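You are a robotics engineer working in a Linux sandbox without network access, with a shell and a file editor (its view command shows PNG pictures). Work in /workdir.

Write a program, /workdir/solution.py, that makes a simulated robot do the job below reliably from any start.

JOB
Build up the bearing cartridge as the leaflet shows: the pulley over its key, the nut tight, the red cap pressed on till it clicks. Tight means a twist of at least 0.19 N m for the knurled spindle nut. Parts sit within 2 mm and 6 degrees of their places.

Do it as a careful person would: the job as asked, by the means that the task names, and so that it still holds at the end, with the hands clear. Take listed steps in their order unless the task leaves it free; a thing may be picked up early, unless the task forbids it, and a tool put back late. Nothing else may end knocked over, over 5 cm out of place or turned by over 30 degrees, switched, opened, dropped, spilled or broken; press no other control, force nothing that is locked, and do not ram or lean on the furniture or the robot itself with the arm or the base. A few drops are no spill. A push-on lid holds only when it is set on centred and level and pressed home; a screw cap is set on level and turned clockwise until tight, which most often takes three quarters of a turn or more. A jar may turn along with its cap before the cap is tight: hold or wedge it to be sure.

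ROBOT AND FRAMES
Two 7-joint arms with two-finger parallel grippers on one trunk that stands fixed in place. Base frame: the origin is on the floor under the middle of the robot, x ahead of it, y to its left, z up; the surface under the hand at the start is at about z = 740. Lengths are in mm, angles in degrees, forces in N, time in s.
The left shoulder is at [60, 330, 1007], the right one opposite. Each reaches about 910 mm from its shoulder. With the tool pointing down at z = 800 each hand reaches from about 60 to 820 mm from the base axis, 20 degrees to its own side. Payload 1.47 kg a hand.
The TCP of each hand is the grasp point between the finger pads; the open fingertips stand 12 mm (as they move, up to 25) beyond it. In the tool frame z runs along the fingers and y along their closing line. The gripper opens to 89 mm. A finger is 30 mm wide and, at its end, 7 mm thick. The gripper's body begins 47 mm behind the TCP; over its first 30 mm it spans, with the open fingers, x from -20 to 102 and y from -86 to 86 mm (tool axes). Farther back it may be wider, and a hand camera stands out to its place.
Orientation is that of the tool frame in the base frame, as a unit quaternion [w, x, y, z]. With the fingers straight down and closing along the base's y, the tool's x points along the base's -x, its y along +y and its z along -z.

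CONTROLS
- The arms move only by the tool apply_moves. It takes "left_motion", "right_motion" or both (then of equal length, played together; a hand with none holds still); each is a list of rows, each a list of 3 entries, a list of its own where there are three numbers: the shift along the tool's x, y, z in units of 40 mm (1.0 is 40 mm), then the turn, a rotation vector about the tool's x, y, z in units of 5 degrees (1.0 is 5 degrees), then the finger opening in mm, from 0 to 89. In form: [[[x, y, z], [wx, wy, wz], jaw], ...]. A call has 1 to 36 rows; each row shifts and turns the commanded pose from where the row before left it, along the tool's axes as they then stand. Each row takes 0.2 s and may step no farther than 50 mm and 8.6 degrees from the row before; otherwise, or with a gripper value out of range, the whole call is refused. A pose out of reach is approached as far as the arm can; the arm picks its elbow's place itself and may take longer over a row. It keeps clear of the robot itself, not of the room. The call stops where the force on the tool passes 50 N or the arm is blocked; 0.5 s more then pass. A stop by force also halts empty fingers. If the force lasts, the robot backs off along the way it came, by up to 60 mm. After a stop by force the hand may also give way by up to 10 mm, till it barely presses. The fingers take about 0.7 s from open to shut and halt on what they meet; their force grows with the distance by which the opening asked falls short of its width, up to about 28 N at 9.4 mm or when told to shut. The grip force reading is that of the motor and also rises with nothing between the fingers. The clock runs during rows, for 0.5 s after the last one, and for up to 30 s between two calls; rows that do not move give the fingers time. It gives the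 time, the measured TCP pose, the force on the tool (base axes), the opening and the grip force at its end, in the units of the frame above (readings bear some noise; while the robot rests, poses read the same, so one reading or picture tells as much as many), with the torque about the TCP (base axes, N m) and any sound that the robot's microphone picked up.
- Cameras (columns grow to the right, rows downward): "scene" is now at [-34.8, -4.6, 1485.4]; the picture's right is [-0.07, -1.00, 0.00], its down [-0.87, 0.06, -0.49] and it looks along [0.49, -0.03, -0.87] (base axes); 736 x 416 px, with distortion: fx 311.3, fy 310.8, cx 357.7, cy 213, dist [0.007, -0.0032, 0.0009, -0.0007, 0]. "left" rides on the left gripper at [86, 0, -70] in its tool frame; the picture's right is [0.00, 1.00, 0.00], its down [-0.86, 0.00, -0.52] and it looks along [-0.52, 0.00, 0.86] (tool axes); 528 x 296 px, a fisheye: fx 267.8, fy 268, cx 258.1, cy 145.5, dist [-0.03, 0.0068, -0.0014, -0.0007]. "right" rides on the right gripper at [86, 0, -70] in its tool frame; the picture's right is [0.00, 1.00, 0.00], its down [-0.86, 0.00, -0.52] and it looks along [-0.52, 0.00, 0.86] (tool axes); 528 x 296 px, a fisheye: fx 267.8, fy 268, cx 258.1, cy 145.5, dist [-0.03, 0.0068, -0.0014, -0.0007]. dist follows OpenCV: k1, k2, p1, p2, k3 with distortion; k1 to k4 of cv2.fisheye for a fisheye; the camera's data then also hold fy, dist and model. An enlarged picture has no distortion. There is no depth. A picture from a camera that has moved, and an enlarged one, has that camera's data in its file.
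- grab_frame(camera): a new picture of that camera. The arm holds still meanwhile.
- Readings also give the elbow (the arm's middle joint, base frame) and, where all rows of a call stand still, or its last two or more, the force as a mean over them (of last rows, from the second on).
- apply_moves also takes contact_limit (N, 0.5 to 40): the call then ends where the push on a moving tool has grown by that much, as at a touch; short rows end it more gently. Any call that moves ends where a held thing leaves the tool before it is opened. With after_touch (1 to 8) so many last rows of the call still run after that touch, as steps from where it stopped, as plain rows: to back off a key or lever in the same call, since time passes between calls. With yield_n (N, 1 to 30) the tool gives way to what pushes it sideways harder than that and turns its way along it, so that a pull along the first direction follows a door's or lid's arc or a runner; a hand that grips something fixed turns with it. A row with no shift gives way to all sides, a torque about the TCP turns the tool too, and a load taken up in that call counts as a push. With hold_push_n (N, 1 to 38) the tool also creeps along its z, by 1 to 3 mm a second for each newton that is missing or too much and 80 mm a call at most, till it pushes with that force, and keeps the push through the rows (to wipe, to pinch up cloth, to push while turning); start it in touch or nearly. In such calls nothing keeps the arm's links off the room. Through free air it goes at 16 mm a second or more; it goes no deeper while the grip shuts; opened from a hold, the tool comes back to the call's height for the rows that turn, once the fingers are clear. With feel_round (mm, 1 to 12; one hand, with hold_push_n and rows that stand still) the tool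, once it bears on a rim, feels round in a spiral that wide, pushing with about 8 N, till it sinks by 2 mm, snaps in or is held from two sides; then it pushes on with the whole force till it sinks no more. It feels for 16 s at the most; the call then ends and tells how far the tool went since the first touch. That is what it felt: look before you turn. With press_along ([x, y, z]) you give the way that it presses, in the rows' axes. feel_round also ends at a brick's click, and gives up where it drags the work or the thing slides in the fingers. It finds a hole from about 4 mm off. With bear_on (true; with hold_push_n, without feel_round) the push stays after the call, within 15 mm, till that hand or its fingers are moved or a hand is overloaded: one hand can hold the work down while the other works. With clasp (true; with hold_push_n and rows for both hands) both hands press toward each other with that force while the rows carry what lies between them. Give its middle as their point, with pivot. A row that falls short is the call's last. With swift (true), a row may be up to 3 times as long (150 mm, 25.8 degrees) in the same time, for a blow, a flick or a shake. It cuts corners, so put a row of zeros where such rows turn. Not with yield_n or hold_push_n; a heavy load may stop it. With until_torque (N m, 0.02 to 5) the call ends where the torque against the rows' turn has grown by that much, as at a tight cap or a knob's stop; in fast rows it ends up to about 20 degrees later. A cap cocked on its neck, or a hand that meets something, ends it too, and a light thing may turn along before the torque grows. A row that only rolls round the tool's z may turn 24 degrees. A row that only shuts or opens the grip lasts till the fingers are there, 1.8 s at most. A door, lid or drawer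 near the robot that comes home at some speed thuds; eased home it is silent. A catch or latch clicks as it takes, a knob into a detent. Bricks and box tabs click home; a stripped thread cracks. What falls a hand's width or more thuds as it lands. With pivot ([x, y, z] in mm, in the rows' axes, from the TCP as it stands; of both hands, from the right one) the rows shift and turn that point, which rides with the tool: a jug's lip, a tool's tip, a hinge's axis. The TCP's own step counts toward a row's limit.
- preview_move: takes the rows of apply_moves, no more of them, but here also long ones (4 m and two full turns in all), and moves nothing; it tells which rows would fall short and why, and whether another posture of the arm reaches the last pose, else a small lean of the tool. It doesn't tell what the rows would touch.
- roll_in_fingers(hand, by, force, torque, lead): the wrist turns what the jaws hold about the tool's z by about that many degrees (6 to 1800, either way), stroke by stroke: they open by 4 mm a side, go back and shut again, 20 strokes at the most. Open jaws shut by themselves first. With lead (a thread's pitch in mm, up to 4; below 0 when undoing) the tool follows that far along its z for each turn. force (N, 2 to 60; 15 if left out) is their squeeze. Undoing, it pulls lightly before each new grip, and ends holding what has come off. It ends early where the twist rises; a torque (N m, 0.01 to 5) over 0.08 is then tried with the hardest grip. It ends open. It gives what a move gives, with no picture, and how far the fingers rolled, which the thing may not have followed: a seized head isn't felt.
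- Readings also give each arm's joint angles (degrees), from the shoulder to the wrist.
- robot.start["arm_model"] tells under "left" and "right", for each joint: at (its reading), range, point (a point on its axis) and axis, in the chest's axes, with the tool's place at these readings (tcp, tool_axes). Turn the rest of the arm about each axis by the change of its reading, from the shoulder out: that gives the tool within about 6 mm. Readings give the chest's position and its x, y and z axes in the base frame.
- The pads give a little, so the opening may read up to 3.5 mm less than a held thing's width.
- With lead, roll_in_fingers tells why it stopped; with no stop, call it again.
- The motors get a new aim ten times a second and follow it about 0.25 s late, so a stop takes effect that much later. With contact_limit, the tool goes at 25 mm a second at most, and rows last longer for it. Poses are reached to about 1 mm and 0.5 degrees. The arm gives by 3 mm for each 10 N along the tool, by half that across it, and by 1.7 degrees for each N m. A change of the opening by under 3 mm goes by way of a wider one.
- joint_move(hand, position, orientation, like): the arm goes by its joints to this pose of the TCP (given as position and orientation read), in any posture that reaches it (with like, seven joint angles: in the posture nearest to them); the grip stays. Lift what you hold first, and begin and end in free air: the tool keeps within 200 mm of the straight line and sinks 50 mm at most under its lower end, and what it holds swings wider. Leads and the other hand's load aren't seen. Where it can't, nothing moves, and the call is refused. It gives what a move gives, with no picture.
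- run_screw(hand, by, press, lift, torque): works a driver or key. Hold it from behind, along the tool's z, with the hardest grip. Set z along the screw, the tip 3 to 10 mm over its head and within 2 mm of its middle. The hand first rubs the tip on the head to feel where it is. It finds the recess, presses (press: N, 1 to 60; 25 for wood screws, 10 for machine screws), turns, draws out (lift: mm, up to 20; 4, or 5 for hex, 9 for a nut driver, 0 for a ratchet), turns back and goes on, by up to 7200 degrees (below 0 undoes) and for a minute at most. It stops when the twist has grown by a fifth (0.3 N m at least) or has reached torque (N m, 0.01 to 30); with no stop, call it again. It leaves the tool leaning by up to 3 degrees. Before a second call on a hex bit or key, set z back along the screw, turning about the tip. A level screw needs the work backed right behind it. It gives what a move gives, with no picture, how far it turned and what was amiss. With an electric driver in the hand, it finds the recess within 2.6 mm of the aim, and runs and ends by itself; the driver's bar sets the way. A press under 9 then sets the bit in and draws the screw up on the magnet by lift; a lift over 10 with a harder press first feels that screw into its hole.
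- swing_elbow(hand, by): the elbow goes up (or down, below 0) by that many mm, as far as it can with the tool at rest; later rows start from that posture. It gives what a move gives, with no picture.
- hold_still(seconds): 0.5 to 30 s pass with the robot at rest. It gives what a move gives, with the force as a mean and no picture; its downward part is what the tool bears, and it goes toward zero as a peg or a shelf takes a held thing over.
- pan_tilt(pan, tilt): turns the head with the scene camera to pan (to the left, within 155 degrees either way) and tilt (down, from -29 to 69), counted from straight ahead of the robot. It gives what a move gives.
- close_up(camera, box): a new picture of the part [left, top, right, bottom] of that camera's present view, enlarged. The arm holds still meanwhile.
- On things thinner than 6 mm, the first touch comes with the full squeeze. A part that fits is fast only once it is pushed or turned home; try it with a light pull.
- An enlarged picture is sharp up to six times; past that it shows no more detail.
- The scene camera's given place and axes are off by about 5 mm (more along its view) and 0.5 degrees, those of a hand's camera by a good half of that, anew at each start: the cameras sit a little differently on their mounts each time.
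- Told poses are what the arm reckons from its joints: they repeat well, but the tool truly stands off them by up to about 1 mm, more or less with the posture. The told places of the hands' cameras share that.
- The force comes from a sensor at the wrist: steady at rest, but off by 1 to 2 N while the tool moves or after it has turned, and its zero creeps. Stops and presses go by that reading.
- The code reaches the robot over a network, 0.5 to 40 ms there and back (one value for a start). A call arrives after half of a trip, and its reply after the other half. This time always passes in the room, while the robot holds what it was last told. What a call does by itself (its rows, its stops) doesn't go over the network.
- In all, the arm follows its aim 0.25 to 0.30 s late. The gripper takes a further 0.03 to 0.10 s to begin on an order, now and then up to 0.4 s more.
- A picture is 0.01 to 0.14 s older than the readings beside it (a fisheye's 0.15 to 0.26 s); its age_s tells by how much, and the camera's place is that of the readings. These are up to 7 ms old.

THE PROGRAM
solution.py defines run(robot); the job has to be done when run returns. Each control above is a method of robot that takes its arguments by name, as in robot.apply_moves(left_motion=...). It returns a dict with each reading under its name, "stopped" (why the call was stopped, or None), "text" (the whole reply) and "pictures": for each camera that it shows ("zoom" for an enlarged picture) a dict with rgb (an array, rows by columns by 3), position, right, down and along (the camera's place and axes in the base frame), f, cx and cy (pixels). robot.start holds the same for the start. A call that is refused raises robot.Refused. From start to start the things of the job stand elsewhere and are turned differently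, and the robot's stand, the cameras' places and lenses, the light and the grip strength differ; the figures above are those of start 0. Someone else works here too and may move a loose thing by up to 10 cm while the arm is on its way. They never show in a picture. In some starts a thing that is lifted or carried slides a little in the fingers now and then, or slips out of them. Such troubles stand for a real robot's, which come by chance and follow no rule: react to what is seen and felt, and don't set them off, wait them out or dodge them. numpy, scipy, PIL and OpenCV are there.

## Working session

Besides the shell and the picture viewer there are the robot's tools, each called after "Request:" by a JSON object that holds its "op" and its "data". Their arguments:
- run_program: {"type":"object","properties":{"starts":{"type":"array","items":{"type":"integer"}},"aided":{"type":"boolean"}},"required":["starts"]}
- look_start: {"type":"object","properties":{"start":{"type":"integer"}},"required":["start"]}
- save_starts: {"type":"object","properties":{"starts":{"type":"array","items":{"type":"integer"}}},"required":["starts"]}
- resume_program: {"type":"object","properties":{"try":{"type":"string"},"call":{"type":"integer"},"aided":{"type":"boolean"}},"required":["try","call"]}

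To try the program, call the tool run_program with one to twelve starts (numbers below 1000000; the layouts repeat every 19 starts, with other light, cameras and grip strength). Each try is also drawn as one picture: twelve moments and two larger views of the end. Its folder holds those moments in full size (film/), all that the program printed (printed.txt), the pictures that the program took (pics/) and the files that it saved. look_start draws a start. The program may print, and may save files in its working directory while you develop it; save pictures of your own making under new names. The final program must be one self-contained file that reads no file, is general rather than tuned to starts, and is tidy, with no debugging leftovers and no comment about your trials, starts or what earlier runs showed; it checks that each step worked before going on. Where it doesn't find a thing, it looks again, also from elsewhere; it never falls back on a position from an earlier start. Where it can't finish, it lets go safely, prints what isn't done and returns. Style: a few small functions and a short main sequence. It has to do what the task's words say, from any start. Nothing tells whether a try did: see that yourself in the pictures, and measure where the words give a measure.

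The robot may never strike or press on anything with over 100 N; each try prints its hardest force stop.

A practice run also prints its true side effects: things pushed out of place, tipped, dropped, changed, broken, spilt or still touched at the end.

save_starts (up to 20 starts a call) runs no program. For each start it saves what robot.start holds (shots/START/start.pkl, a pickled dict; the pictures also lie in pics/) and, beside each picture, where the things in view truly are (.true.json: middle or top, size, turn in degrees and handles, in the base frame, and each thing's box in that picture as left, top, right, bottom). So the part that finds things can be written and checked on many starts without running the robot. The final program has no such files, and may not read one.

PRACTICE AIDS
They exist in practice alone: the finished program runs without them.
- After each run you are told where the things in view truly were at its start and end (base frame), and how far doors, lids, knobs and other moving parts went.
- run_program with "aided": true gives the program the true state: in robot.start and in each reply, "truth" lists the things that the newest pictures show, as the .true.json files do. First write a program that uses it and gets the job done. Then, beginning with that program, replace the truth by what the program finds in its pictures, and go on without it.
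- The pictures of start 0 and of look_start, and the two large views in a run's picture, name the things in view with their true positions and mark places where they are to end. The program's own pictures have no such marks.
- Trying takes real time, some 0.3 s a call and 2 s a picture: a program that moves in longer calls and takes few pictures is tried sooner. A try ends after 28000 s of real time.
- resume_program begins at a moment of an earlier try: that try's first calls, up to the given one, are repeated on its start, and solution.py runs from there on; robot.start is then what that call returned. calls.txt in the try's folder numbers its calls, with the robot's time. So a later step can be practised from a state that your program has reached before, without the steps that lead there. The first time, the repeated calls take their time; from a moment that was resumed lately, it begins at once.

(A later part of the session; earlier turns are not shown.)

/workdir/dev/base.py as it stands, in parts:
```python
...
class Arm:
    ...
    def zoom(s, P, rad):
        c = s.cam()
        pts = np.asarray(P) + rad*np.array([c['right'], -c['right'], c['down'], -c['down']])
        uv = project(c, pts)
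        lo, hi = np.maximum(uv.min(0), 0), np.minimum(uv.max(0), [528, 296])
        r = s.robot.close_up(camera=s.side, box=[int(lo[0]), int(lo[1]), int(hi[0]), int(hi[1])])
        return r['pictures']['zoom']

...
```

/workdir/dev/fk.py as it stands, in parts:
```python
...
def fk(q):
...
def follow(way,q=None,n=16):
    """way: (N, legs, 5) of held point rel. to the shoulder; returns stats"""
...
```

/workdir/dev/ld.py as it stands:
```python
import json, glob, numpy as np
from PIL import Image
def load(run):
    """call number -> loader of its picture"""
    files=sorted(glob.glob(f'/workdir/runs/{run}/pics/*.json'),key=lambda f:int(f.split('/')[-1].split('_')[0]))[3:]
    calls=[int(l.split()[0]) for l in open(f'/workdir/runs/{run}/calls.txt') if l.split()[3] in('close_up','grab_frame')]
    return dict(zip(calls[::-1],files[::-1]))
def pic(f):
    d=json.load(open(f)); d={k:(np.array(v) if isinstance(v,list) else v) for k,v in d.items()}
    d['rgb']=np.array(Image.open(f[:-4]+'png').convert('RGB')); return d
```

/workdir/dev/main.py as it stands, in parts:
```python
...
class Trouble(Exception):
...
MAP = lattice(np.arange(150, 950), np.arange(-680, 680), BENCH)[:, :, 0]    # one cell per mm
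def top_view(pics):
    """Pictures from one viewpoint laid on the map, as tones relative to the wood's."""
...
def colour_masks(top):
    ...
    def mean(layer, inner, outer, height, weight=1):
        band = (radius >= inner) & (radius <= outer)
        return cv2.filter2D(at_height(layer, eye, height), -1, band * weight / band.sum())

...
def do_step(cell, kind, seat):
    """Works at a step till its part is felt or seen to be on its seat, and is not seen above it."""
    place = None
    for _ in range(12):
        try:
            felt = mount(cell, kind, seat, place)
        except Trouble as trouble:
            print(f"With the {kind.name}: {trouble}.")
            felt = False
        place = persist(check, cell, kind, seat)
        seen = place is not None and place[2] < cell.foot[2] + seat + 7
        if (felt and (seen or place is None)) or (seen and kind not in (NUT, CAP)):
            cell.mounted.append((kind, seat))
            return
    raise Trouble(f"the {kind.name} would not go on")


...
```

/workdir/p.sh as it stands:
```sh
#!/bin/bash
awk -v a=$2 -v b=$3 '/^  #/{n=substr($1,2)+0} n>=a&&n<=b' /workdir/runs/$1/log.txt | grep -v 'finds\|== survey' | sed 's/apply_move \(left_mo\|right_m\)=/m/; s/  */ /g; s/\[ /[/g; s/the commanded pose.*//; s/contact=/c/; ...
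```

View /tmp/a.png

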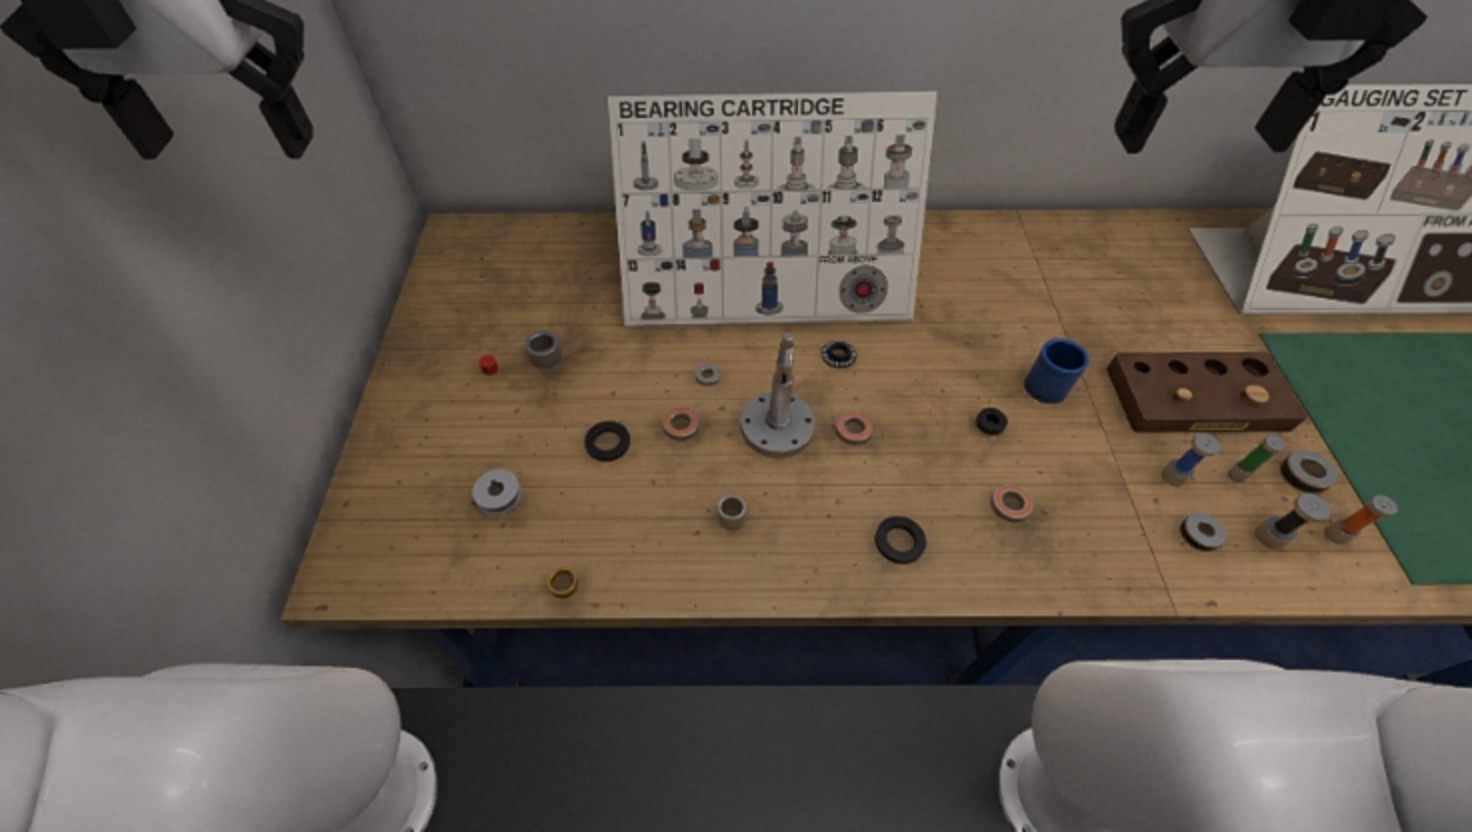

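```bash
cd /workdir; python3 - <<'E'
from PIL import Image, ImageDraw
W,H=490,277
im=Image.new('RGB',(W*4,H*5))
for i in range(19):
    p=Image.open(f'shots/{i}/pics/000_scene.png').convert('RGB').resize((W,H)); ImageDraw.Draw(p).text((3,3),str(i),fill=(255,255,0)); im.paste(p,(i%4*W,i//4*H))
im.save('/tmp/a.png')
E
```

```text
(no output)
```

View /tmp/a.png

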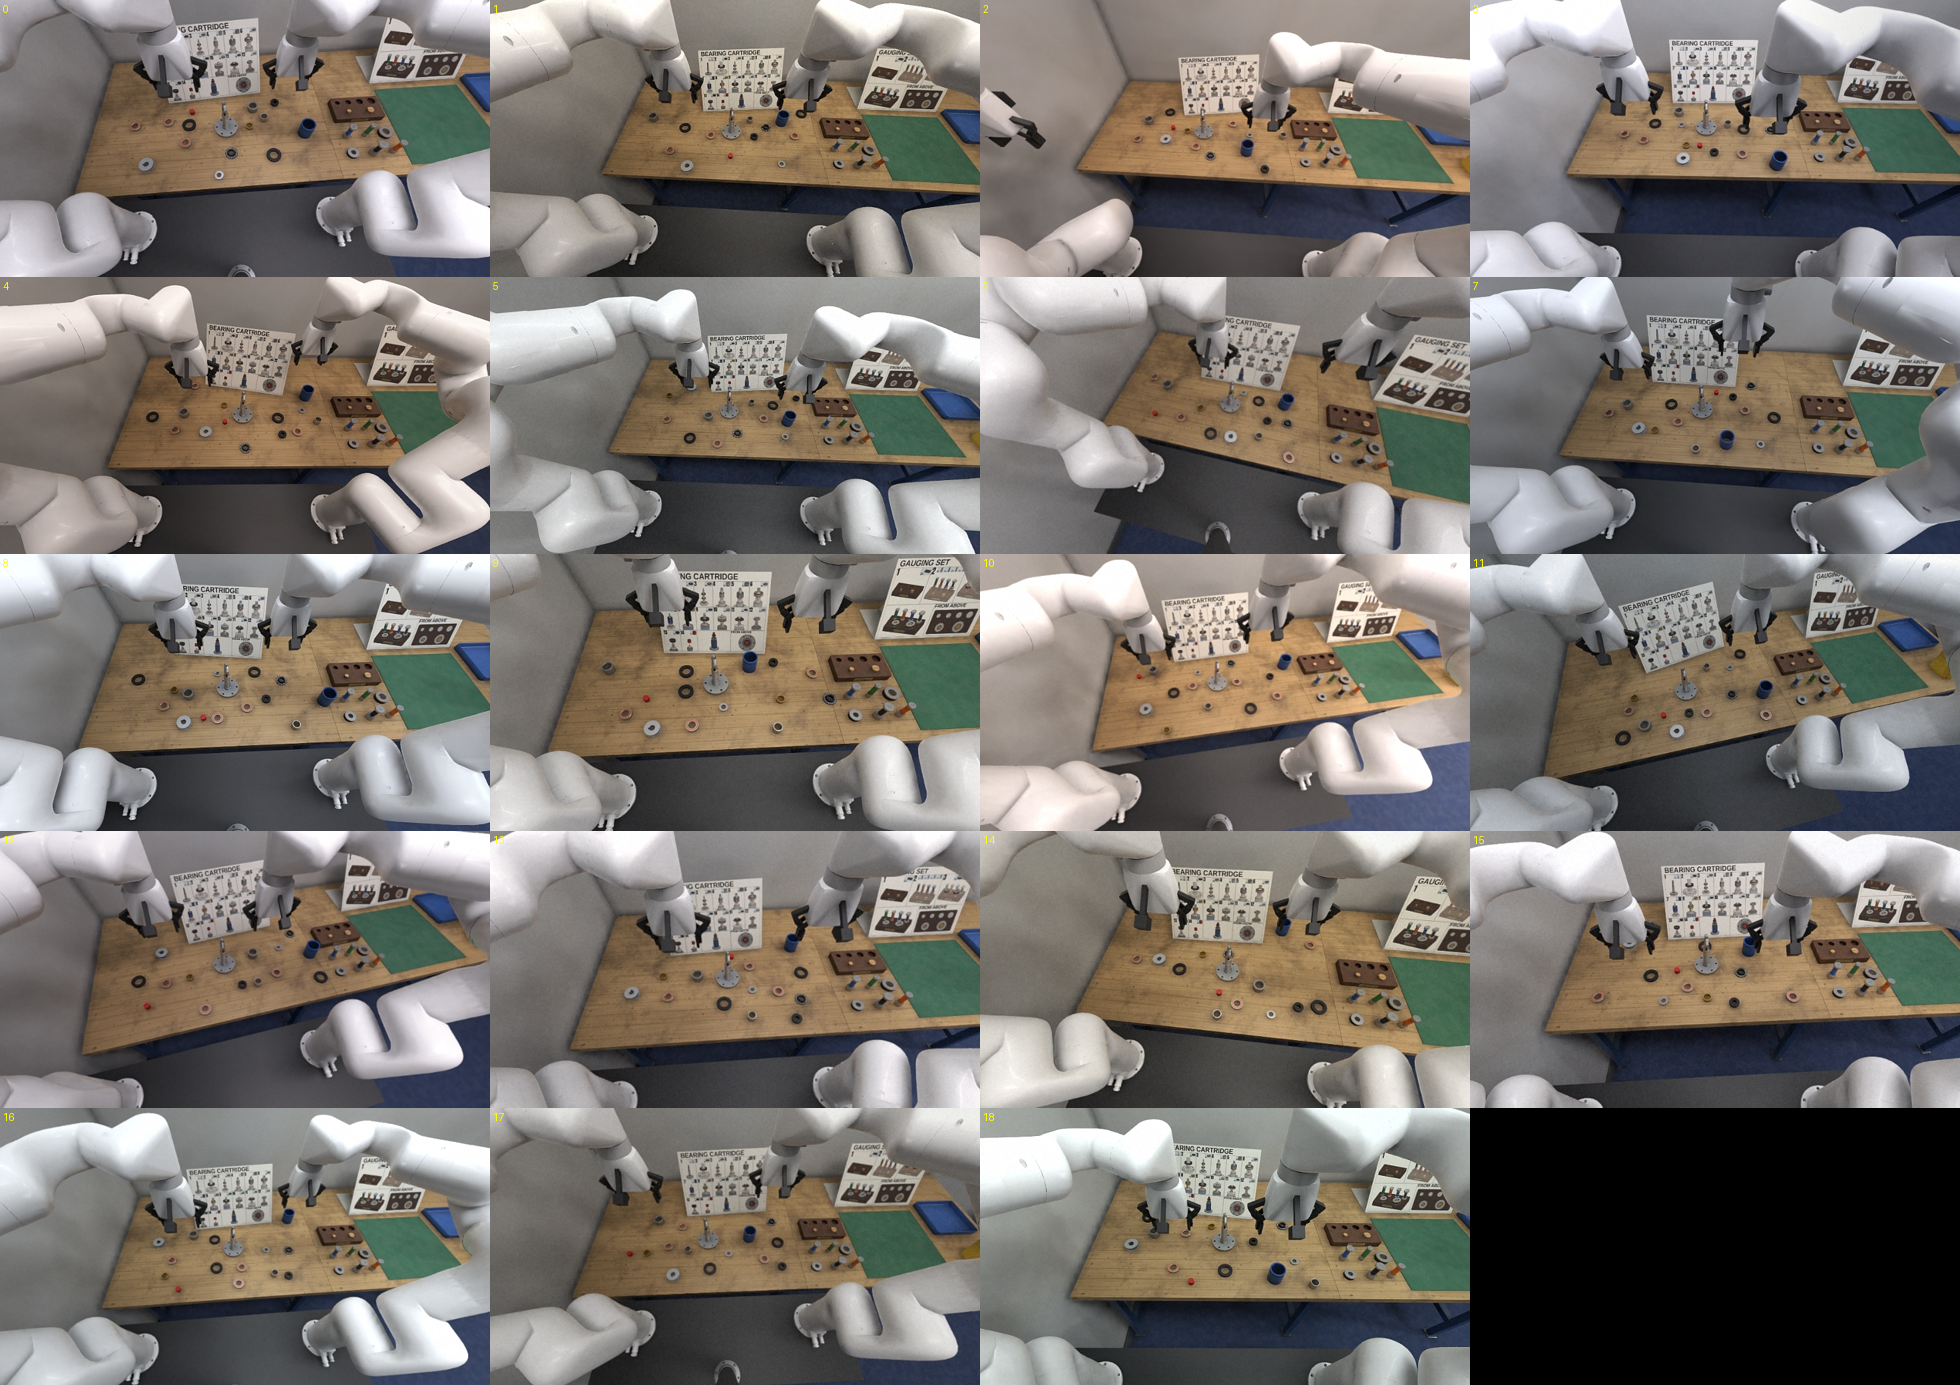

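```bash
cd /workdir/dev; cat > t31.py <<'E'
import numpy as np, glob, re, json
from ld import *
from fk import *
import main as M
np.set_printoptions(precision=0,suppress=True,linewidth=200)
for i in range(19):
    d=json.load(open(f'/workdir/shots/{i}/pics/000_scene.true.json'))
    T={t['name']:t['centre'] for t in d['things']}
    print(i,T.get('upright spindle'),T.get('leaflet'),end=' | ')
print()
for run in sorted(glob.glob('/workdir/runs/02[25]_*')):
    r=run.split('/')[-1]
    fs=sorted(glob.glob(run+'/pics/*zoom.json'),key=lambda f:int(f.split('/')[-1].split('_')[0]))[:4]
    top=M.top_view([pic(f) for f in fs]); wood=M.colour_masks(top)['wood']
    e=[M.MAP[0,np.flatnonzero(np.convolve(wood[a:a+60].mean(0),np.ones(9)/9,'same')>0.4)[-1],1] for a in (220,450,600)]
    Q=[];ls=[];side=None
    for l in open(run+'/log.txt'):
        m=re.search(r'q\[(.*?)\]',l)
        if m and ('left_mo' in l or ('joint_move' in l and ' 3' in l.split('p[')[1][:12] and '-3' not in l.split('p[')[1][:12])): Q.append([float(x) for x in m[1].split()]); ls.append(l.split()[0])
    t,R,J,P,A=fk(np.array(Q))
    y=330+P[:,3,1]+105*A[:,3,1]; w=330+P[:,5,1]
    k=np.argsort(-y)[:4]; kw=np.argsort(-w)[:3]
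    print(r,'wall',e,'elbow+105',y[k],[ls[i] for i in k],'wrist',w[kw],[ls[i] for i in kw])
E
python3 t31.py
```

```text
0 [441.0, 20.0, 828.0] None | 1 [541.0, 20.0, 828.0] None | 2 None None | 3 [641.0, 20.0, 828.0] None | 4 [491.0, -30.0, 828.0] [753.0, -56.0, 873.0] | 5 [541.0, 20.0, 828.0] None | 6 [441.0, 70.0, 828.0] [677.0, 49.0, 873.0] | 7 [491.0, 70.0, 828.0] [744.0, 125.0, 873.0] | 8 [441.0, 20.0, 828.0] [722.0, 54.0, 873.0] | 9 [441.0, 20.0, 828.0] [691.0, 18.0, 873.0] | 10 [491.0, -80.0, 828.0] [772.0, -76.0, 873.0] | 11 [441.0, -30.0, 828.0] None | 12 [491.0, -80.0, 828.0] [761.0, -143.0, 873.0] | 13 [491.0, -30.0, 828.0] None | 14 [441.0, 20.0, 828.0] None | 15 [591.0, -30.0, 828.0] None | 16 [491.0, -30.0, 828.0] None | 17 [441.0, 70.0, 828.0] None | 18 [591.0, -30.0, 828.0] None | 
022_start23 wall [np.float64(532.0), np.float64(531.0), np.float64(531.0)] elbow+105 [437. 436. 436. 435.] ['#26', '#93', '#1', '#87'] wrist [354. 335. 330.] ['#93', '#511', '#157']
022_start26 wall [np.float64(625.0), np.float64(626.0), np.float64(627.0)] elbow+105 [442. 441. 437. 435.] ['#49', '#349', '#744', '#89'] wrist [420. 335. 333.] ['#49', '#503', '#566']
022_start28 wall [np.float64(574.0), np.float64(573.0), np.float64(573.0)] elbow+105 [437. 437. 437. 437.] ['#1', '#445', '#347', '#230'] wrist [332. 332. 330.] ['#230', '#347', '#269']
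022_start30 wall [np.float64(534.0), np.float64(534.0), np.float64(535.0)] elbow+105 [441. 437. 435. 435.] ['#357', '#1', '#127', '#26'] wrist [414. 332. 330.] ['#357', '#1', '#127']
022_start33 wall [np.float64(582.0), np.float64(582.0), np.float64(581.0)] elbow+105 [440. 438. 438. 437.] ['#375', '#1', '#359', '#509'] wrist [409. 368. 335.] ['#359', '#375', '#475']
022_start36 wall [np.float64(630.0), np.float64(630.0), np.float64(629.0)] elbow+105 [447. 447. 440. 437.] ['#244', '#411', '#162', '#346'] wrist [477. 413. 400.] ['#244', '#659', '#162']
022_start37 wall [np.float64(541.0), np.float64(544.0), np.float64(547.0)] elbow+105 [445. 443. 438. 438.] ['#665', '#657', '#1', '#696'] wrist [380. 361. 351.] ['#121', '#657', '#665']
025_start20 wall [np.float64(611.0), np.float64(615.0), np.float64(617.0)] elbow+105 [445. 438. 437. 435.] ['#56', '#1', '#26', '#54'] wrist [447. 335. 332.] ['#56', '#1', '#103']
025_start22 wall [np.float64(581.0), np.float64(585.0), np.float64(585.0)] elbow+105 [451. 439. 439. 436.] ['#13', '#63', '#259', '#26'] wrist [383. 335. 335.] ['#63', '#410', '#434']
025_start24 wall [np.float64(582.0), np.float64(583.0), np.float64(584.0)] elbow+105 [437. 437. 436. 435.] ['#1', '#26', '#285', '#151'] wrist [341. 335. 332.] ['#250', '#567', '#26']
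025_start29 wall [np.float64(481.0), np.float64(481.0), np.float64(482.0)] elbow+105 [469. 466. 466. 465.] ['#640', '#728', '#781', '#832'] wrist [353. 335. 335.] ['#49', '#653', '#276']
025_start31 wall [np.float64(465.0), np.float64(463.0), np.float64(462.0)] elbow+105 [435. 435. 435. 435.] ['#1', '#26', '#84', '#213'] wrist [335. 330. 330.] ['#168', '#1', '#84']
025_start32 wall [np.float64(527.0), np.float64(527.0), np.float64(527.0)] elbow+105 [438. 435. 435. 435.] ['#1', '#26', '#250', '#212'] wrist [349. 346. 335.] ['#421', '#413', '#1']
025_start35 wall [np.float64(530.0), np.float64(532.0), np.float64(533.0)] elbow+105 [440. 438. 437. 436.] ['#425', '#417', '#457', '#26'] wrist [346. 345. 332.] ['#425', '#417', '#457']
025_start38 wall [np.float64(576.0), np.float64(576.0), np.float64(576.0)] elbow+105 [437. 437. 437. 437.] ['#1', '#308', '#727', '#207'] wrist [368. 346. 332.] ['#493', '#274', '#467']
025_start40 wall [np.float64(676.0), np.float64(679.0), np.float64(679.0)] elbow+105 [457. 454. 454. 442.] ['#383', '#13', '#344', '#219'] wrist [430. 416. 337.] ['#383', '#344', '#213']
025_start44 wall [np.float64(643.0), np.float64(643.0), np.float64(643.0)] elbow+105 [469. 452. 447. 444.] ['#172', '#153', '#312', '#292'] wrist [478. 476. 400.] ['#312', '#153', '#415']
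025_start46 wall [np.float64(588.0), np.float64(587.0), np.float64(587.0)] elbow+105 [447. 447. 445. 444.] ['#629', '#638', '#437', '#407'] wrist [463. 368. 335.] ['#437', '#348', '#287']
025_start53 wall [np.float64(520.0), np.float64(523.0), np.float64(524.0)] elbow+105 [459. 453. 443. 441.] ['#773', '#761', '#762', '#87'] wrist [395. 381. 381.] ['#87', '#56', '#119']
```

```bash
cd /workdir/dev; cat > t32.py <<'E'
from fk import *
np.set_printoptions(precision=0,suppress=True,linewidth=200)
for mx,my,back in ((420,0,260),(500,0,260),(500,0,200),(500,0,150),(520,-50,260),(500,-60,200),(540,0,200),(500,-100,200)):
  for s in (1,-1):
    sh=np.array([60,330*s,1007,0,0.])
    way=np.array([[400,330*s,1198,0,0],[mx,my+back*s,1030,-90*s,0],[mx,my+30*s,1030,-90*s,90],[mx,my,1030,-90*s,90],[mx,my+back*s,1030,-90*s,0]])-sh
    Q,E,P,A=follow(way[None])
    y=330*s+P[0,:,3,1]+105*A[0,:,3,1]
    print(mx,my,back,s,'elbow',y.reshape(4,-1).max(1),'err',E.max().round(1),'q',Q[0,31],Q[0,47],abs(Q[0]).max(0))
E
python3 t32.py
```

```text
420 0 260 1 elbow [452. 482. 448. 484.] err 0.0 q [  38.   -7.  -31.  143.   93.   83. -138.] [  41.   -5.  -29.  142.   97.   80. -139.] [ 41.  24.  31. 143.  97. 103. 139.]
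420 0 260 -1 elbow [-226. -241. -235. -249.] err 0.0 q [-38.  -7.  31. 143. -93.  83. 138.] [-41.  -5.  29. 142. -97.  80. 139.] [ 41.  24.  31. 143.  97. 103. 139.]
500 0 260 1 elbow [437. 439. 420. 438.] err 0.0 q [  14.    8.  -10.  128.   94.   88. -136.] [  16.    9.   -8.  127.   97.   85. -136.] [ 16.  16.  11. 128.  97. 103. 136.]
500 0 260 -1 elbow [-224. -212. -206. -211.] err 0.0 q [-14.   8.  10. 128. -94.  88. 136.] [-16.   9.   8. 127. -97.  85. 136.] [ 16.  16.  11. 128.  97. 103. 136.]
500 0 200 1 elbow [436. 434. 422. 432.] err 0.0 q [  12.    8.   -8.  128.   94.   88. -136.] [  14.    9.   -6.  127.   97.   84. -136.] [ 16.  16.   8. 128.  97. 103. 136.]
500 0 200 -1 elbow [-218. -213. -208. -211.] err 0.0 q [-12.   8.   8. 128. -94.  88. 136.] [-14.   9.   6. 127. -97.  84. 136.] [ 16.  16.   8. 128.  97. 103. 136.]
500 0 150 1 elbow [435. 430. 424. 427.] err 0.0 q [   9.    8.   -5.  128.   94.   87. -136.] [  12.    9.   -3.  127.   97.   84. -136.] [ 17.  16.   8. 128.  97. 103. 136.]
500 0 150 -1 elbow [-212. -214. -209. -212.] err 0.0 q [ -9.   8.   5. 128. -94.  87. 136.] [-12.   9.   3. 127. -97.  84. 136.] [ 17.  16.   8. 128.  97. 103. 136.]
520 -50 260 1 elbow [436. 426. 411. 424.] err 0.0 q [  10.   12.    1.  122.   98.   82. -135.] [  13.   14.    3.  120.  100.   78. -135.] [ 14.  16.   3. 122. 100. 103. 135.]
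520 -50 260 -1 elbow [-224. -222. -215. -219.] err 0.0 q [ -6.  11.  10. 123. -89.  94. 135.] [ -9.  11.   8. 124. -92.  90. 135.] [ 10.  16.  12. 124.  92. 103. 135.]
500 -60 200 1 elbow [435. 422. 409. 418.] err 0.0 q [  12.   10.    1.  125.   99.   81. -136.] [  14.   11.    3.  124.  102.   77. -136.] [ 18.  16.   9. 125. 102. 103. 136.]
500 -60 200 -1 elbow [-224. -223. -217. -220.] err 0.0 q [-10.   8.  15. 128. -88.  95. 136.] [-12.   8.  13. 128. -91.  91. 136.] [ 14.  16.  15. 128.  91. 103. 136.]
540 0 200 1 elbow [435. 429. 428. 425.] err 0.0 q [   2.   15.    2.  119.   93.   86. -134.] [   4.   15.    4.  118.   95.   83. -134.] [ 13.  16.   5. 119.  95. 103. 134.]
540 0 200 -1 elbow [-210. -211. -213. -209.] err 0.0 q [ -2.  15.  -2. 119. -93.  86. 134.] [ -4.  15.  -4. 118. -95.  83. 134.] [ 13.  16.   5. 119.  95. 103. 134.]
500 -100 200 1 elbow [435. 412. 400. 407.] err 0.0 q [  11.   12.    8.  123.  102.   75. -136.] [  13.   13.   10.  120.  105.   72. -136.] [ 19.  16.  12. 123. 105. 103. 136.]
500 -100 200 -1 elbow [-226. -229. -224. -227.] err 0.0 q [ -7.   9.  18. 126. -84. 100. 136.] [-10.   9.  16. 127. -87.  96. 136.] [ 12.  16.  19. 127.  87. 103. 136.]
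```

```bash
cd /workdir; ./p.sh 025_start22 374 402 200; cd dev; python3 - <<'E'
from ld import *
from PIL import Image
L=load('025_start22')
ks=[k for k in sorted(L) if 386<k<410]
print([(k,L[k].split('/')[-1]) for k in ks])
ims=[Image.open(L[k][:-4]+'png').convert('RGB') for k in ks[:12]]
W=Image.new('RGB',(1800,1200))
for i,m in enumerate(ims):
    m.thumbnail((600,300)); W.paste(m,(i%3*600,i//3*300))
W.save('/tmp/a.png')
E
cat su.py; cat t9.py | head -50
```

```text
 #374 m1 p[446.9 -266.3 838.9] F[0. 0.4 -0.2] w72.0 
 #375 m1 p[446.9 -267.4 840. ] F[0. 0.5 -0.5] w72.0 
 #376 m8 c5 p[446.8 -266.9 807.9] F[0. -0.2 0.1] w72.0 
 #377 m1 p[446.6 -266.8 807.9] F[0. -0.2 0.1] w72.0 
 #378 m1 p[446.6 -266.8 808. ] F[-0.1 -0.2 0.2] w58.0 
== line_up ( (22.71 left -99.90 63 -70.02 63) spindle housing) () real 1116
 #379 m7 p[446.4 -266.1 1000.5] F[-0.1 0.1 -1.6] w58.0 
 #380 m14 p[573.1 41.4 997.5] F[1.4 2. -0.1] w46.0 q[-3 9 19 120 82 49 -118] STOP the held thing left the tool | heard: thud
!! line_up TROUBLE the part slipped out of the fingers
!! mount TROUBLE the part slipped out of the fingers
 #381 m1 p[570.8 36.1 997.7] F[0.1 -0.2 0.4] w46.0 
 #382 m13 p[641.6 20.6 965.2] F[0.2 0.4 -1.4] w46.0 q[26 41 4 59 -3 80 -39]
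 #383 m1 p[641.6 20.6 965.2] F[0.2 0.5 -1.1] w88.8 
 #385 m8 p[419.8 65. 1021.2] F[0.3 0.4 -1.2] w88.8 
 #386 joint_move p[400.8 329.5 1220.1] F[0.4 0.4 -0.9] w88.8 q[0 -19 0 94 0 105 0]
 > locate (pic spindle [641.7 20.6 740.3] (8 8 0)) -> ([641.5 20.7 740.3] 0.00 0.46)
 > key_direction ((pic) [641.5 20.7 740.3] arr arr) -> 180.00
 presence spindle housing 0.16 of 0.35
 > find_on_spindle ( spindle housing 26) -> None
== mount ( spindle housing 26 None) () real 1138
 #391 m9 p[570.4 191.1 1070. ] F[0.4 0.2 -0.3] w88.8 q[4 -8 13 117 -7 48 21]
 #392 m1 p[570.4 191.1 1070.1] F[0.4 0. -0.3] w88.8 
 #396 m7 p[418.6 66.2 1019.8] F[0.6 0.4 -1.2] w88.8 
 #397 joint_move p[400.6 329.4 1219.4] F[0.3 0.2 -1.3] w88.8 q[0 -19 0 94 0 105 0]
 > look_from_side ( left) -> (pic pic pic)
 #398 m10 p[571.6 -148.6 1071.3] F[0.4 -0.9 2.3] w88.8 q[3 -5 18 114 -10 48 27]
 #399 m1 p[571.5 -148.4 1071.1] F[0.3 -0.7 2.2] w88.8 

[(387, '431_zoom.json'), (388, '432_zoom.json'), (389, '433_zoom.json'), (390, '434_zoom.json'), (393, '437_zoom.json'), (394, '438_zoom.json'), (395, '439_zoom.json'), (400, '445_zoom.json'), (401, '446_zoom.json'), (402, '447_zoom.json'), (405, '450_zoom.json'), (408, '454_zoom.json')]
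import re,sys
cur=None;on=False;last=''
for l in open(f'/workdir/runs/{sys.argv[1]}/log.txt'):
    l=re.sub(r' +',' ',l.rstrip())
    if 'TOPPLE ' in l: cur=l.split()[-1]; print(l[9:].upper())
    if 'TOPPLED' in l: on=True
    if '== line_up' in l: on=False
    if l.startswith(' #'): n=l.split()[0]
    if not on: continue
    if 'truth' in l and cur in l: print('  true',l[l.index('['):].replace('.0',''))
    elif 'locate_fallen' in l: print('  fit',n,l.split('->')[1])
    elif '== approach' in l: print('  ',l.split('((')[1].split(')')[0])
    elif l.startswith('!! '): print('  ',l[3:70])
import pickle, json, time, sys
from main import *
import main
from types import SimpleNamespace as NS
NAMES={'brass distance ring':RING,'knurled spindle nut':NUT,**{k.name:k for k,_ in STEPS}}
def make(s):
    st=pickle.load(open(f'../shots/{s}/start.pkl','rb'))
    T={}
    for c in('scene','left','right'):
        for t in json.load(open(f'../shots/{s}/pics/000_{c}.true.json'))['things']: T[t['name'],tuple(t['centre'])]=t
    T=list(T.values())
    cell=Cell(NS(start=st)); cell.key=180
    cell.foot=np.array([*([t for t in T if t['name']=='upright spindle']+[dict(centre=[641,120])])[0]['centre'][:2],740.])
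    cell.parts=[(NAMES[t['name']],np.array([*t['centre'][:2],740.])) for t in T if t['name'] in NAMES]
    L=([t for t in T if t['name']=='leaflet']+[dict(centre=cell.foot+[250,0,0],yaw=-90)])[0]; u=heading(L['yaw']); v=heading(L['yaw']+90)
    cl=[(*(L['centre']+a*u+b*v)[:2],4,280) for a in np.arange(-210,211,14) for b in (-96,-70,-40,0,40)]
    cl+=[(x,cell.foot[1]+580,4,280) for x in range(150,950,16)]
    cl+=[(cell.foot[0]+x,cell.foot[1]-y,4,85) for x in range(-190,130,12) for y in range(485,700,24)]
    cell.clutter=cl
    return cell,T
def one(s):
    cell,T=make(s); out=[]; t0=time.time()
    for kind,seat in STEPS:
        goal = cell.foot + seat * UP; tilt=tilt_for(goal)
        places=[p for k,p in cell.parts if k is kind]
        if not places: out.append('--'); continue
        grip,place=max(((plan_grip(cell,kind,p,goal,tilt),p) for p in places),key=lambda o:o[0].room)
        txt=''
        if grip.room<ENOUGH_ROOM:
            first,spot=plan_detour(cell,kind,place,goal,[(UPRIGHT,), (LEANING,), (SIDEWAYS,)])
            txt=f'({grip.room:.0f})'
            if first.room>grip.room+3:
                txt+=f'{first.arm.side[0]}{first.tilt}:{first.room:.0f}>'; place[:]=spot; grip=plan_grip(cell,kind,place,goal,tilt)
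        out.append(txt+(f'{grip.arm.side[0]}{grip.room:.0f}' if grip.arm else 'NONE'))
        cell.parts=[p for p in cell.parts if p[1] is not place]; cell.mounted.append((kind,seat))
    return f"{s} {cell.foot[:2]} {' '.join(out)} {round(time.time()-t0)}s"
if __name__=='__main__':
    from multiprocessing import Pool
    print('\n'.join(Pool(2).map(one,range(19))))
```

View /tmp/a.png

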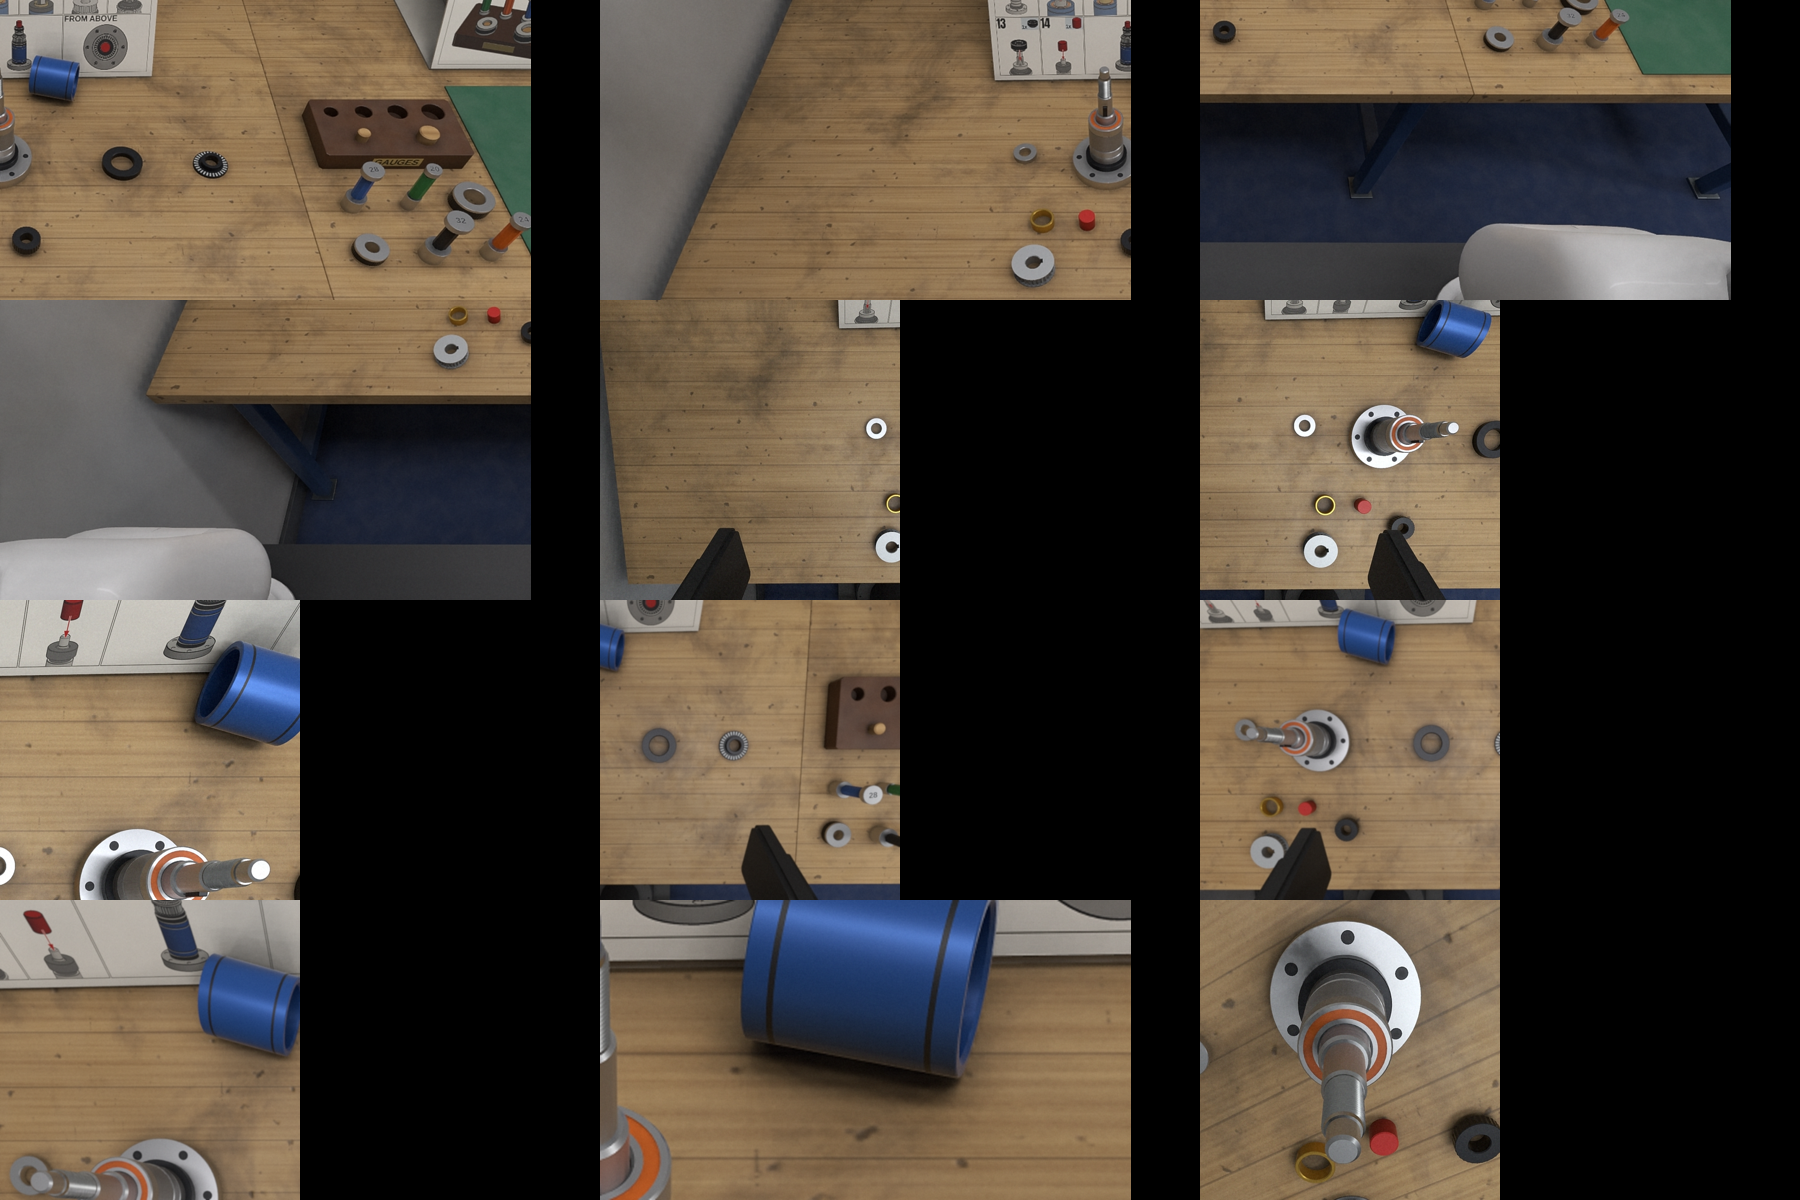

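```bash
cd /workdir; for r in runs/022_* runs/025_*; do echo "$r: $(grep -c 'left the tool' $r/log.txt) slips; $(grep -c '== stand_up' $r/log.txt) stand_up; $(grep -c '== turn_over' $r/log.txt) turn_over; $(sort $r/printed.txt | uniq -c | sed 's/With the //; s/  */ /g' | tr '\n' ';' | cut -c1-420)"; done; ./p.sh 025_start22 403 412 200
```

```text
runs/022_start23: 4 slips; 0 stand_up; 0 turn_over;  1 Not done, as the spindle nut would not go on: spindle nut, end cap; 1 ball bearing: the part slipped out of the fingers.; 2 bearing cover: the left arm met something on its way down to the bearing cover.; 1 brass ring: the brass ring is not well in the fingers.; 1 narrow spacer: the part slipped out of the fingers.; 1 spindle nut: the part slipped out of the fingers.; 11 spindle nut: the spindle nut does not get t
runs/022_start26: 0 slips; 0 stand_up; 0 turn_over;  1 The cartridge is built.; 1 bearing cover: the bearing cover catches on the spindle.; 1 end cap: the end cap is not where it was seen.;
runs/022_start28: 1 slips; 0 stand_up; 0 turn_over;  1 The cartridge is built.; 1 bearing cover: the part slipped out of the fingers.;
runs/022_start30: 0 slips; 0 stand_up; 0 turn_over;  1 The cartridge is built.;
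runs/022_start33: 0 slips; 0 stand_up; 0 turn_over;  1 The cartridge is built.; 2 ball bearing: the left arm met something on its way down to the ball bearing.; 1 thrust washer: the thrust washer is not where it was seen.;
runs/022_start36: 0 slips; 0 stand_up; 0 turn_over;  1 The cartridge is built.;
runs/022_start37: 3 slips; 0 stand_up; 0 turn_over;  1 The cartridge is built.; 1 bearing cover: the part slipped out of the fingers.; 1 spindle housing: the part slipped out of the fingers.;
runs/025_start20: 0 slips; 0 stand_up; 0 turn_over;  1 The cartridge is built.;
runs/025_start22: 1 slips; 11 stand_up; 0 turn_over;  1 Not done, as the spindle housing would not go on: spindle housing, brass ring, bearing cover, toothed pulley, encoder disc, thrust washer, spindle nut, end cap; 1 spindle housing: the part slipped out of the fingers.; 11 spindle housing: there is no room to grip the spindle housing.;
runs/025_start24: 0 slips; 0 stand_up; 0 turn_over;  1 The cartridge is built.; 1 end cap: the end cap is not where it was seen.;
runs/025_start29: 3 slips; 0 stand_up; 6 turn_over;  1 The cartridge is built.; 4 spindle nut: the left arm met something.; 3 spindle nut: the part slipped out of the fingers.;
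runs/025_start31: 0 slips; 0 stand_up; 0 turn_over;  1 The cartridge is built.;
runs/025_start32: 0 slips; 0 stand_up; 0 turn_over;  1 The cartridge is built.; 1 end cap: the end cap is not where it was seen.;
runs/025_start35: 0 slips; 0 stand_up; 0 turn_over;  1 The cartridge is built.;
runs/025_start38: 0 slips; 0 stand_up; 0 turn_over;  1 The cartridge is built.;
runs/025_start40: 0 slips; 0 stand_up; 0 turn_over;  1 The cartridge is built.;
runs/025_start44: 0 slips; 0 stand_up; 0 turn_over;  1 The cartridge is built.; 1 ball bearing: the ball bearing is not where it was seen.; 1 ball bearing: the left arm met something on its way down to the ball bearing.; 1 bearing cover: the right arm met something on its way down to the bearing cover.;
runs/025_start46: 4 slips; 0 stand_up; 1 turn_over;  1 The cartridge is built.; 3 ball bearing: the part slipped out of the fingers.; 1 encoder disc: the encoder disc is not where it was seen.; 1 encoder disc: the part slipped out of the fingers.;
runs/025_start53: 7 slips; 1 stand_up; 1 turn_over;  1 Not done, as the end cap would not go on: end cap; 1 ball bearing: the part slipped out of the fingers.; 2 bearing cover: the part slipped out of the fingers.; 1 encoder disc: the part slipped out of the fingers.; 8 end cap: no end cap is to be seen.; 2 end cap: the end cap is not where it was seen.; 2 end cap: the part slipped out of the fingers.; 1 toothed pulley: the part slipped out of the fingers.;
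 #403 m7 p[419.8 -65.9 1021. ] F[0. -0.4 2.4] w88.8 
 #404 joint_move p[399.7 -330.1 1219.6] F[-0.7 -0.8 2.5] w88.8 q[0 -19 0 94 0 105 0]
 > look_from_side ( right) -> (pic pic pic)
 > locate_fallen (pic spindle housing [764.3 -63.5 740. ]) -> ([779.7 -61.5 740. ] 80 0.23)
 > find_fallen ( spindle housing) -> ([779.7 -61.5 740. ] 80)
== stand_up ( spindle housing [779.7 -61.5 740. ] 80 [641.4 20.7 766.8]) () real 1190
 > plan_detour ( spindle housing [779.7 -61.5 740. ] [641.4 20.7 766.8] ((-27 63 <function stand_up.<locals>.along_axis at 0x7fc7899b60c0>) (63 -27 <function stand_up.<locals>.along_axis at 0x7fc7899b
 > plan_detour ( spindle housing [779.7 -61.5 740. ] [641.4 20.7 766.8] ((0 0 <function stand_up.<locals>.along_axis at 0x7fc7899b60c0>) (25 25 <function stand_up.<locals>.along_axis at 0x7fc7899b60c0
== approach ((-inf None 0 0 0 0) spindle housing [779.7 -61.5 740. ]) () real 1235
!! approach TROUBLE there is no room to grip the spindle housing
!! stand_up TROUBLE there is no room to grip the spindle housing
!! mount TROUBLE there is no room to grip the spindle housing
 #406 m16 p[640. 19.8 964.4] F[0.2 0.6 -1.4] w88.8 q[20 42 14 58 -10 81 5]
 #407 m1 p[640.2 20.8 964.4] F[0.4 0.5 -1.2] w88.8 
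 #409 m8 p[419.5 67.2 1019.4] F[0.4 0.3 -1.3] w88.8 
 #410 joint_move p[399.5 330.6 1220.4] F[0.4 0.2 -1. ] w88.8 q[-1 -19 0 94 0 105 0]
 > locate (pic spindle [641.7 20.6 740.3] (8 8 0)) -> ([641.9 21.9 740.3] 0.00 0.53)
 > key_direction ((pic) [641.9 21.9 740.3] arr arr) -> 180.00
 presence spindle housing 0.20 of 0.35
 > find_on_spindle ( spindle housing 26) -> None
== mount ( spindle housing 26 None) () real 1272
```

```bash
cd /workdir; ./p.sh 025_start53 950 1000 150
```

```text
 #950 m12 p[419.9 66.5 1049.5] F[0.2 0. 0. ] w35.6 q[18 -7 17 110 2 76 -21]
 #951 m7 p[600.2 73.3 961. ] F[-0.4 -0.1 0.1] w35.6 
 > approach ((22.10 left -45.36 0 -34.10 0) end cap [600. 74. 740.]) -> left
 #952 m4 p[599.1 74.6 859. ] F[0.3 -0.2 0.1] w35.6 
 #953 m1 p[600.1 74.7 859.2] F[0. -0.2 0. ] w35.6 
 > locate (pic end cap [600. 74. 740.] (12 12 0)) -> ([599.1 74.3 740. ] 0.00 0.25)
!! mount TROUBLE the end cap is not where it was seen
 #955 m1 p[600. 74.7 859.3] F[0. 0. 0.] w35.6 
 #956 m4 p[600.2 74. 961. ] F[0.1 0. -0.1] w35.6 
 #957 m4 p[591.9 -29.7 965.3] F[0.1 -0.1 0.4] w35.6 
 #958 m1 p[591.2 -30. 965.2] F[0.1 0. 0.1] w88.8 
 #960 m7 p[419.8 67. 1020.3] F[-0.2 -0.3 -0.1] w88.8 
 #961 joint_move p[399.9 330.6 1220.5] F[0.1 0. 0.1] w88.8 q[0 -19 0 94 0 105 0]
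 > locate (pic spindle [591.2 -29.9 740. ] (8 8 0)) -> ([591.5 -29.7 740. ] 0.00 0.45)
 > key_direction ((pic) [591.5 -29.7 740. ] arr arr) -> 179.50
 presence end cap 0.06 of 0.2
 > find_on_spindle ( end cap 164) -> None
== mount ( end cap 164 None) () real 2776
 #966 m10 p[520.7 140.3 1069.3] F[-0.1 -0.2 0. ] w88.8 q[4 -14 20 122 -7 48 28]
 #967 m1 p[520.8 140.2 1069.5] F[-0.3 -0.3 0.3] w88.8 
 #971 m6 p[419.6 65.9 1020.3] F[0.5 -0.3 -0.1] w88.8 
 #972 joint_move p[400.8 329.4 1219.1] F[0.2 0. 0.2] w88.8 q[-2 -19 2 94 0 105 0]
 > look_from_side ( left) -> (pic pic pic)
 #973 m8 p[520.4 -199. 1070.5] F[-0.5 -0.2 0.1] w88.8 
 #974 m1 p[521.3 -199.5 1071.3] F[0.1 -0.2 0.2] w88.8 
 #978 m7 p[419. -65.7 1019.5] F[-0.3 -0.1 0. ] w88.8 
 #979 joint_move p[400.3 -329.1 1220.1] F[-0.4 -0.4 0.2] w88.8 q[-1 -19 1 93 0 106 0]
 > look_from_side ( right) -> (pic pic pic)
 > locate_fallen (pic end cap [599.7 75.9 740. ]) -> ([598.9 75.7 740. ] 160 0.39)
 > locate (pic end cap [599.7 75.9 740. ] (25 25 0)) -> ([584. 77.4 740. ] 0.00 0.23)
 > find_fallen ( end cap) -> ([598.9 75.7 740. ] 160)
== stand_up ( end cap [598.9 75.7 740. ] 160 [591.1 -29.6 904.1]) () real 2802
 > plan_detour ( end cap [598.9 75.7 740. ] [591.1 -29.6 904.1] ((-27 63 <function stand_up.<locals>.along_axis at 0x7fc38e123b00>) (63 -27 <function 
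== approach ((20.77 right 158.97 -27 -27.10 63) end cap [598.9 75.7 740. ]) () real 2804
 #981 m32 p[433.5 -72.1 1046.7] F[-0.4 -0.1 0.6] w35.6 q[29 -5 5 109 1 76 -124]
 #982 m9 p[598.4 75.9 962. ] F[-0.6 -0.3 0.6] w35.6 q[40 33 5 79 -32 61 -101]
 > approach ((20.77 right 158.97 -27 -27.10 63) end cap [598.9 75.7 740. ]) -> right
 #983 m5 p[597.9 75.1 840.6] F[-0.4 -0.1 0.7] w35.6 
 #984 m1 p[597.3 75.9 840. ] F[-0.8 0.2 0.8] w35.6 
 > locate_fallen (pic end cap [598.9 75.7 740. ] 10 (160)) -> ([600.1 75.7 740. ] 160 0.30)
== grasp (right end cap [600.1 75.7 740. ]) () real 2820
 #986 m2 p[599.9 75.8 801.4] F[-0.5 0.1 0.7] w35.6 
 #987 m1 p[598.7 75.9 800. ] F[-0.6 -0.1 0.9] w35.6 
 #988 m1 p[599.7 75.7 800.9] F[-0.5 -0.1 0.7] w35.6 
 #989 m8 c5 p[599. 76.1 770.8] F[0.2 0. 0.3] w35.6 
 #990 m1 p[598.8 75.8 770.3] F[-0.4 0. 0.2] w35.6 
 #991 m1 p[598.7 75.8 770.3] F[0. 0.4 -0.2] w21.6 
 #992 m7 p[599.2 76.8 962.2] F[-0.1 0. -0.3] w21.6 
 #993 m9 p[457.8 -48.5 1034.8] F[-0.4 -0.3 0.2] w8.8 q[28 0 10 107 -4 71 -120] STOP the held thing left the tool | heard: thud, thud
!! stand_up TROUBLE the part slipped out of the fingers
!! mount TROUBLE the part slipped out of the fingers
 #994 m1 p[458.4 -47.1 1034.6] F[0.1 -0.1 -0.3] w8.8 
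 #995 m6 p[591.7 -30. 965.4] F[0.1 0. 0.1] w8.8 
 #996 m1 p[591.3 -30.2 965.5] F[0. -0.3 -0.2] w88.4 
 #998 m7 p[419.6 -65.1 1019.7] F[0.5 0.1 0.2] w88.4 
 #999 joint_move p[399.8 -330.1 1219.7] F[0.2 0. -0.5] w88.4 q[0 -19 0 94 0 106 0]
 > locate (pic spindle [590.9 -29.3 740.3] (8 8 0)) -> ([591.2 -28.9 740.3] 0.00 0.43)
 > key_direction ((pic) [591.2 -28.9 740.3] arr arr) -> 179.50
 presence end cap 0.06 of 0.2
 > find_on_spindle ( end cap 164) -> None
== mount ( end cap 164 None) () real 2849
```

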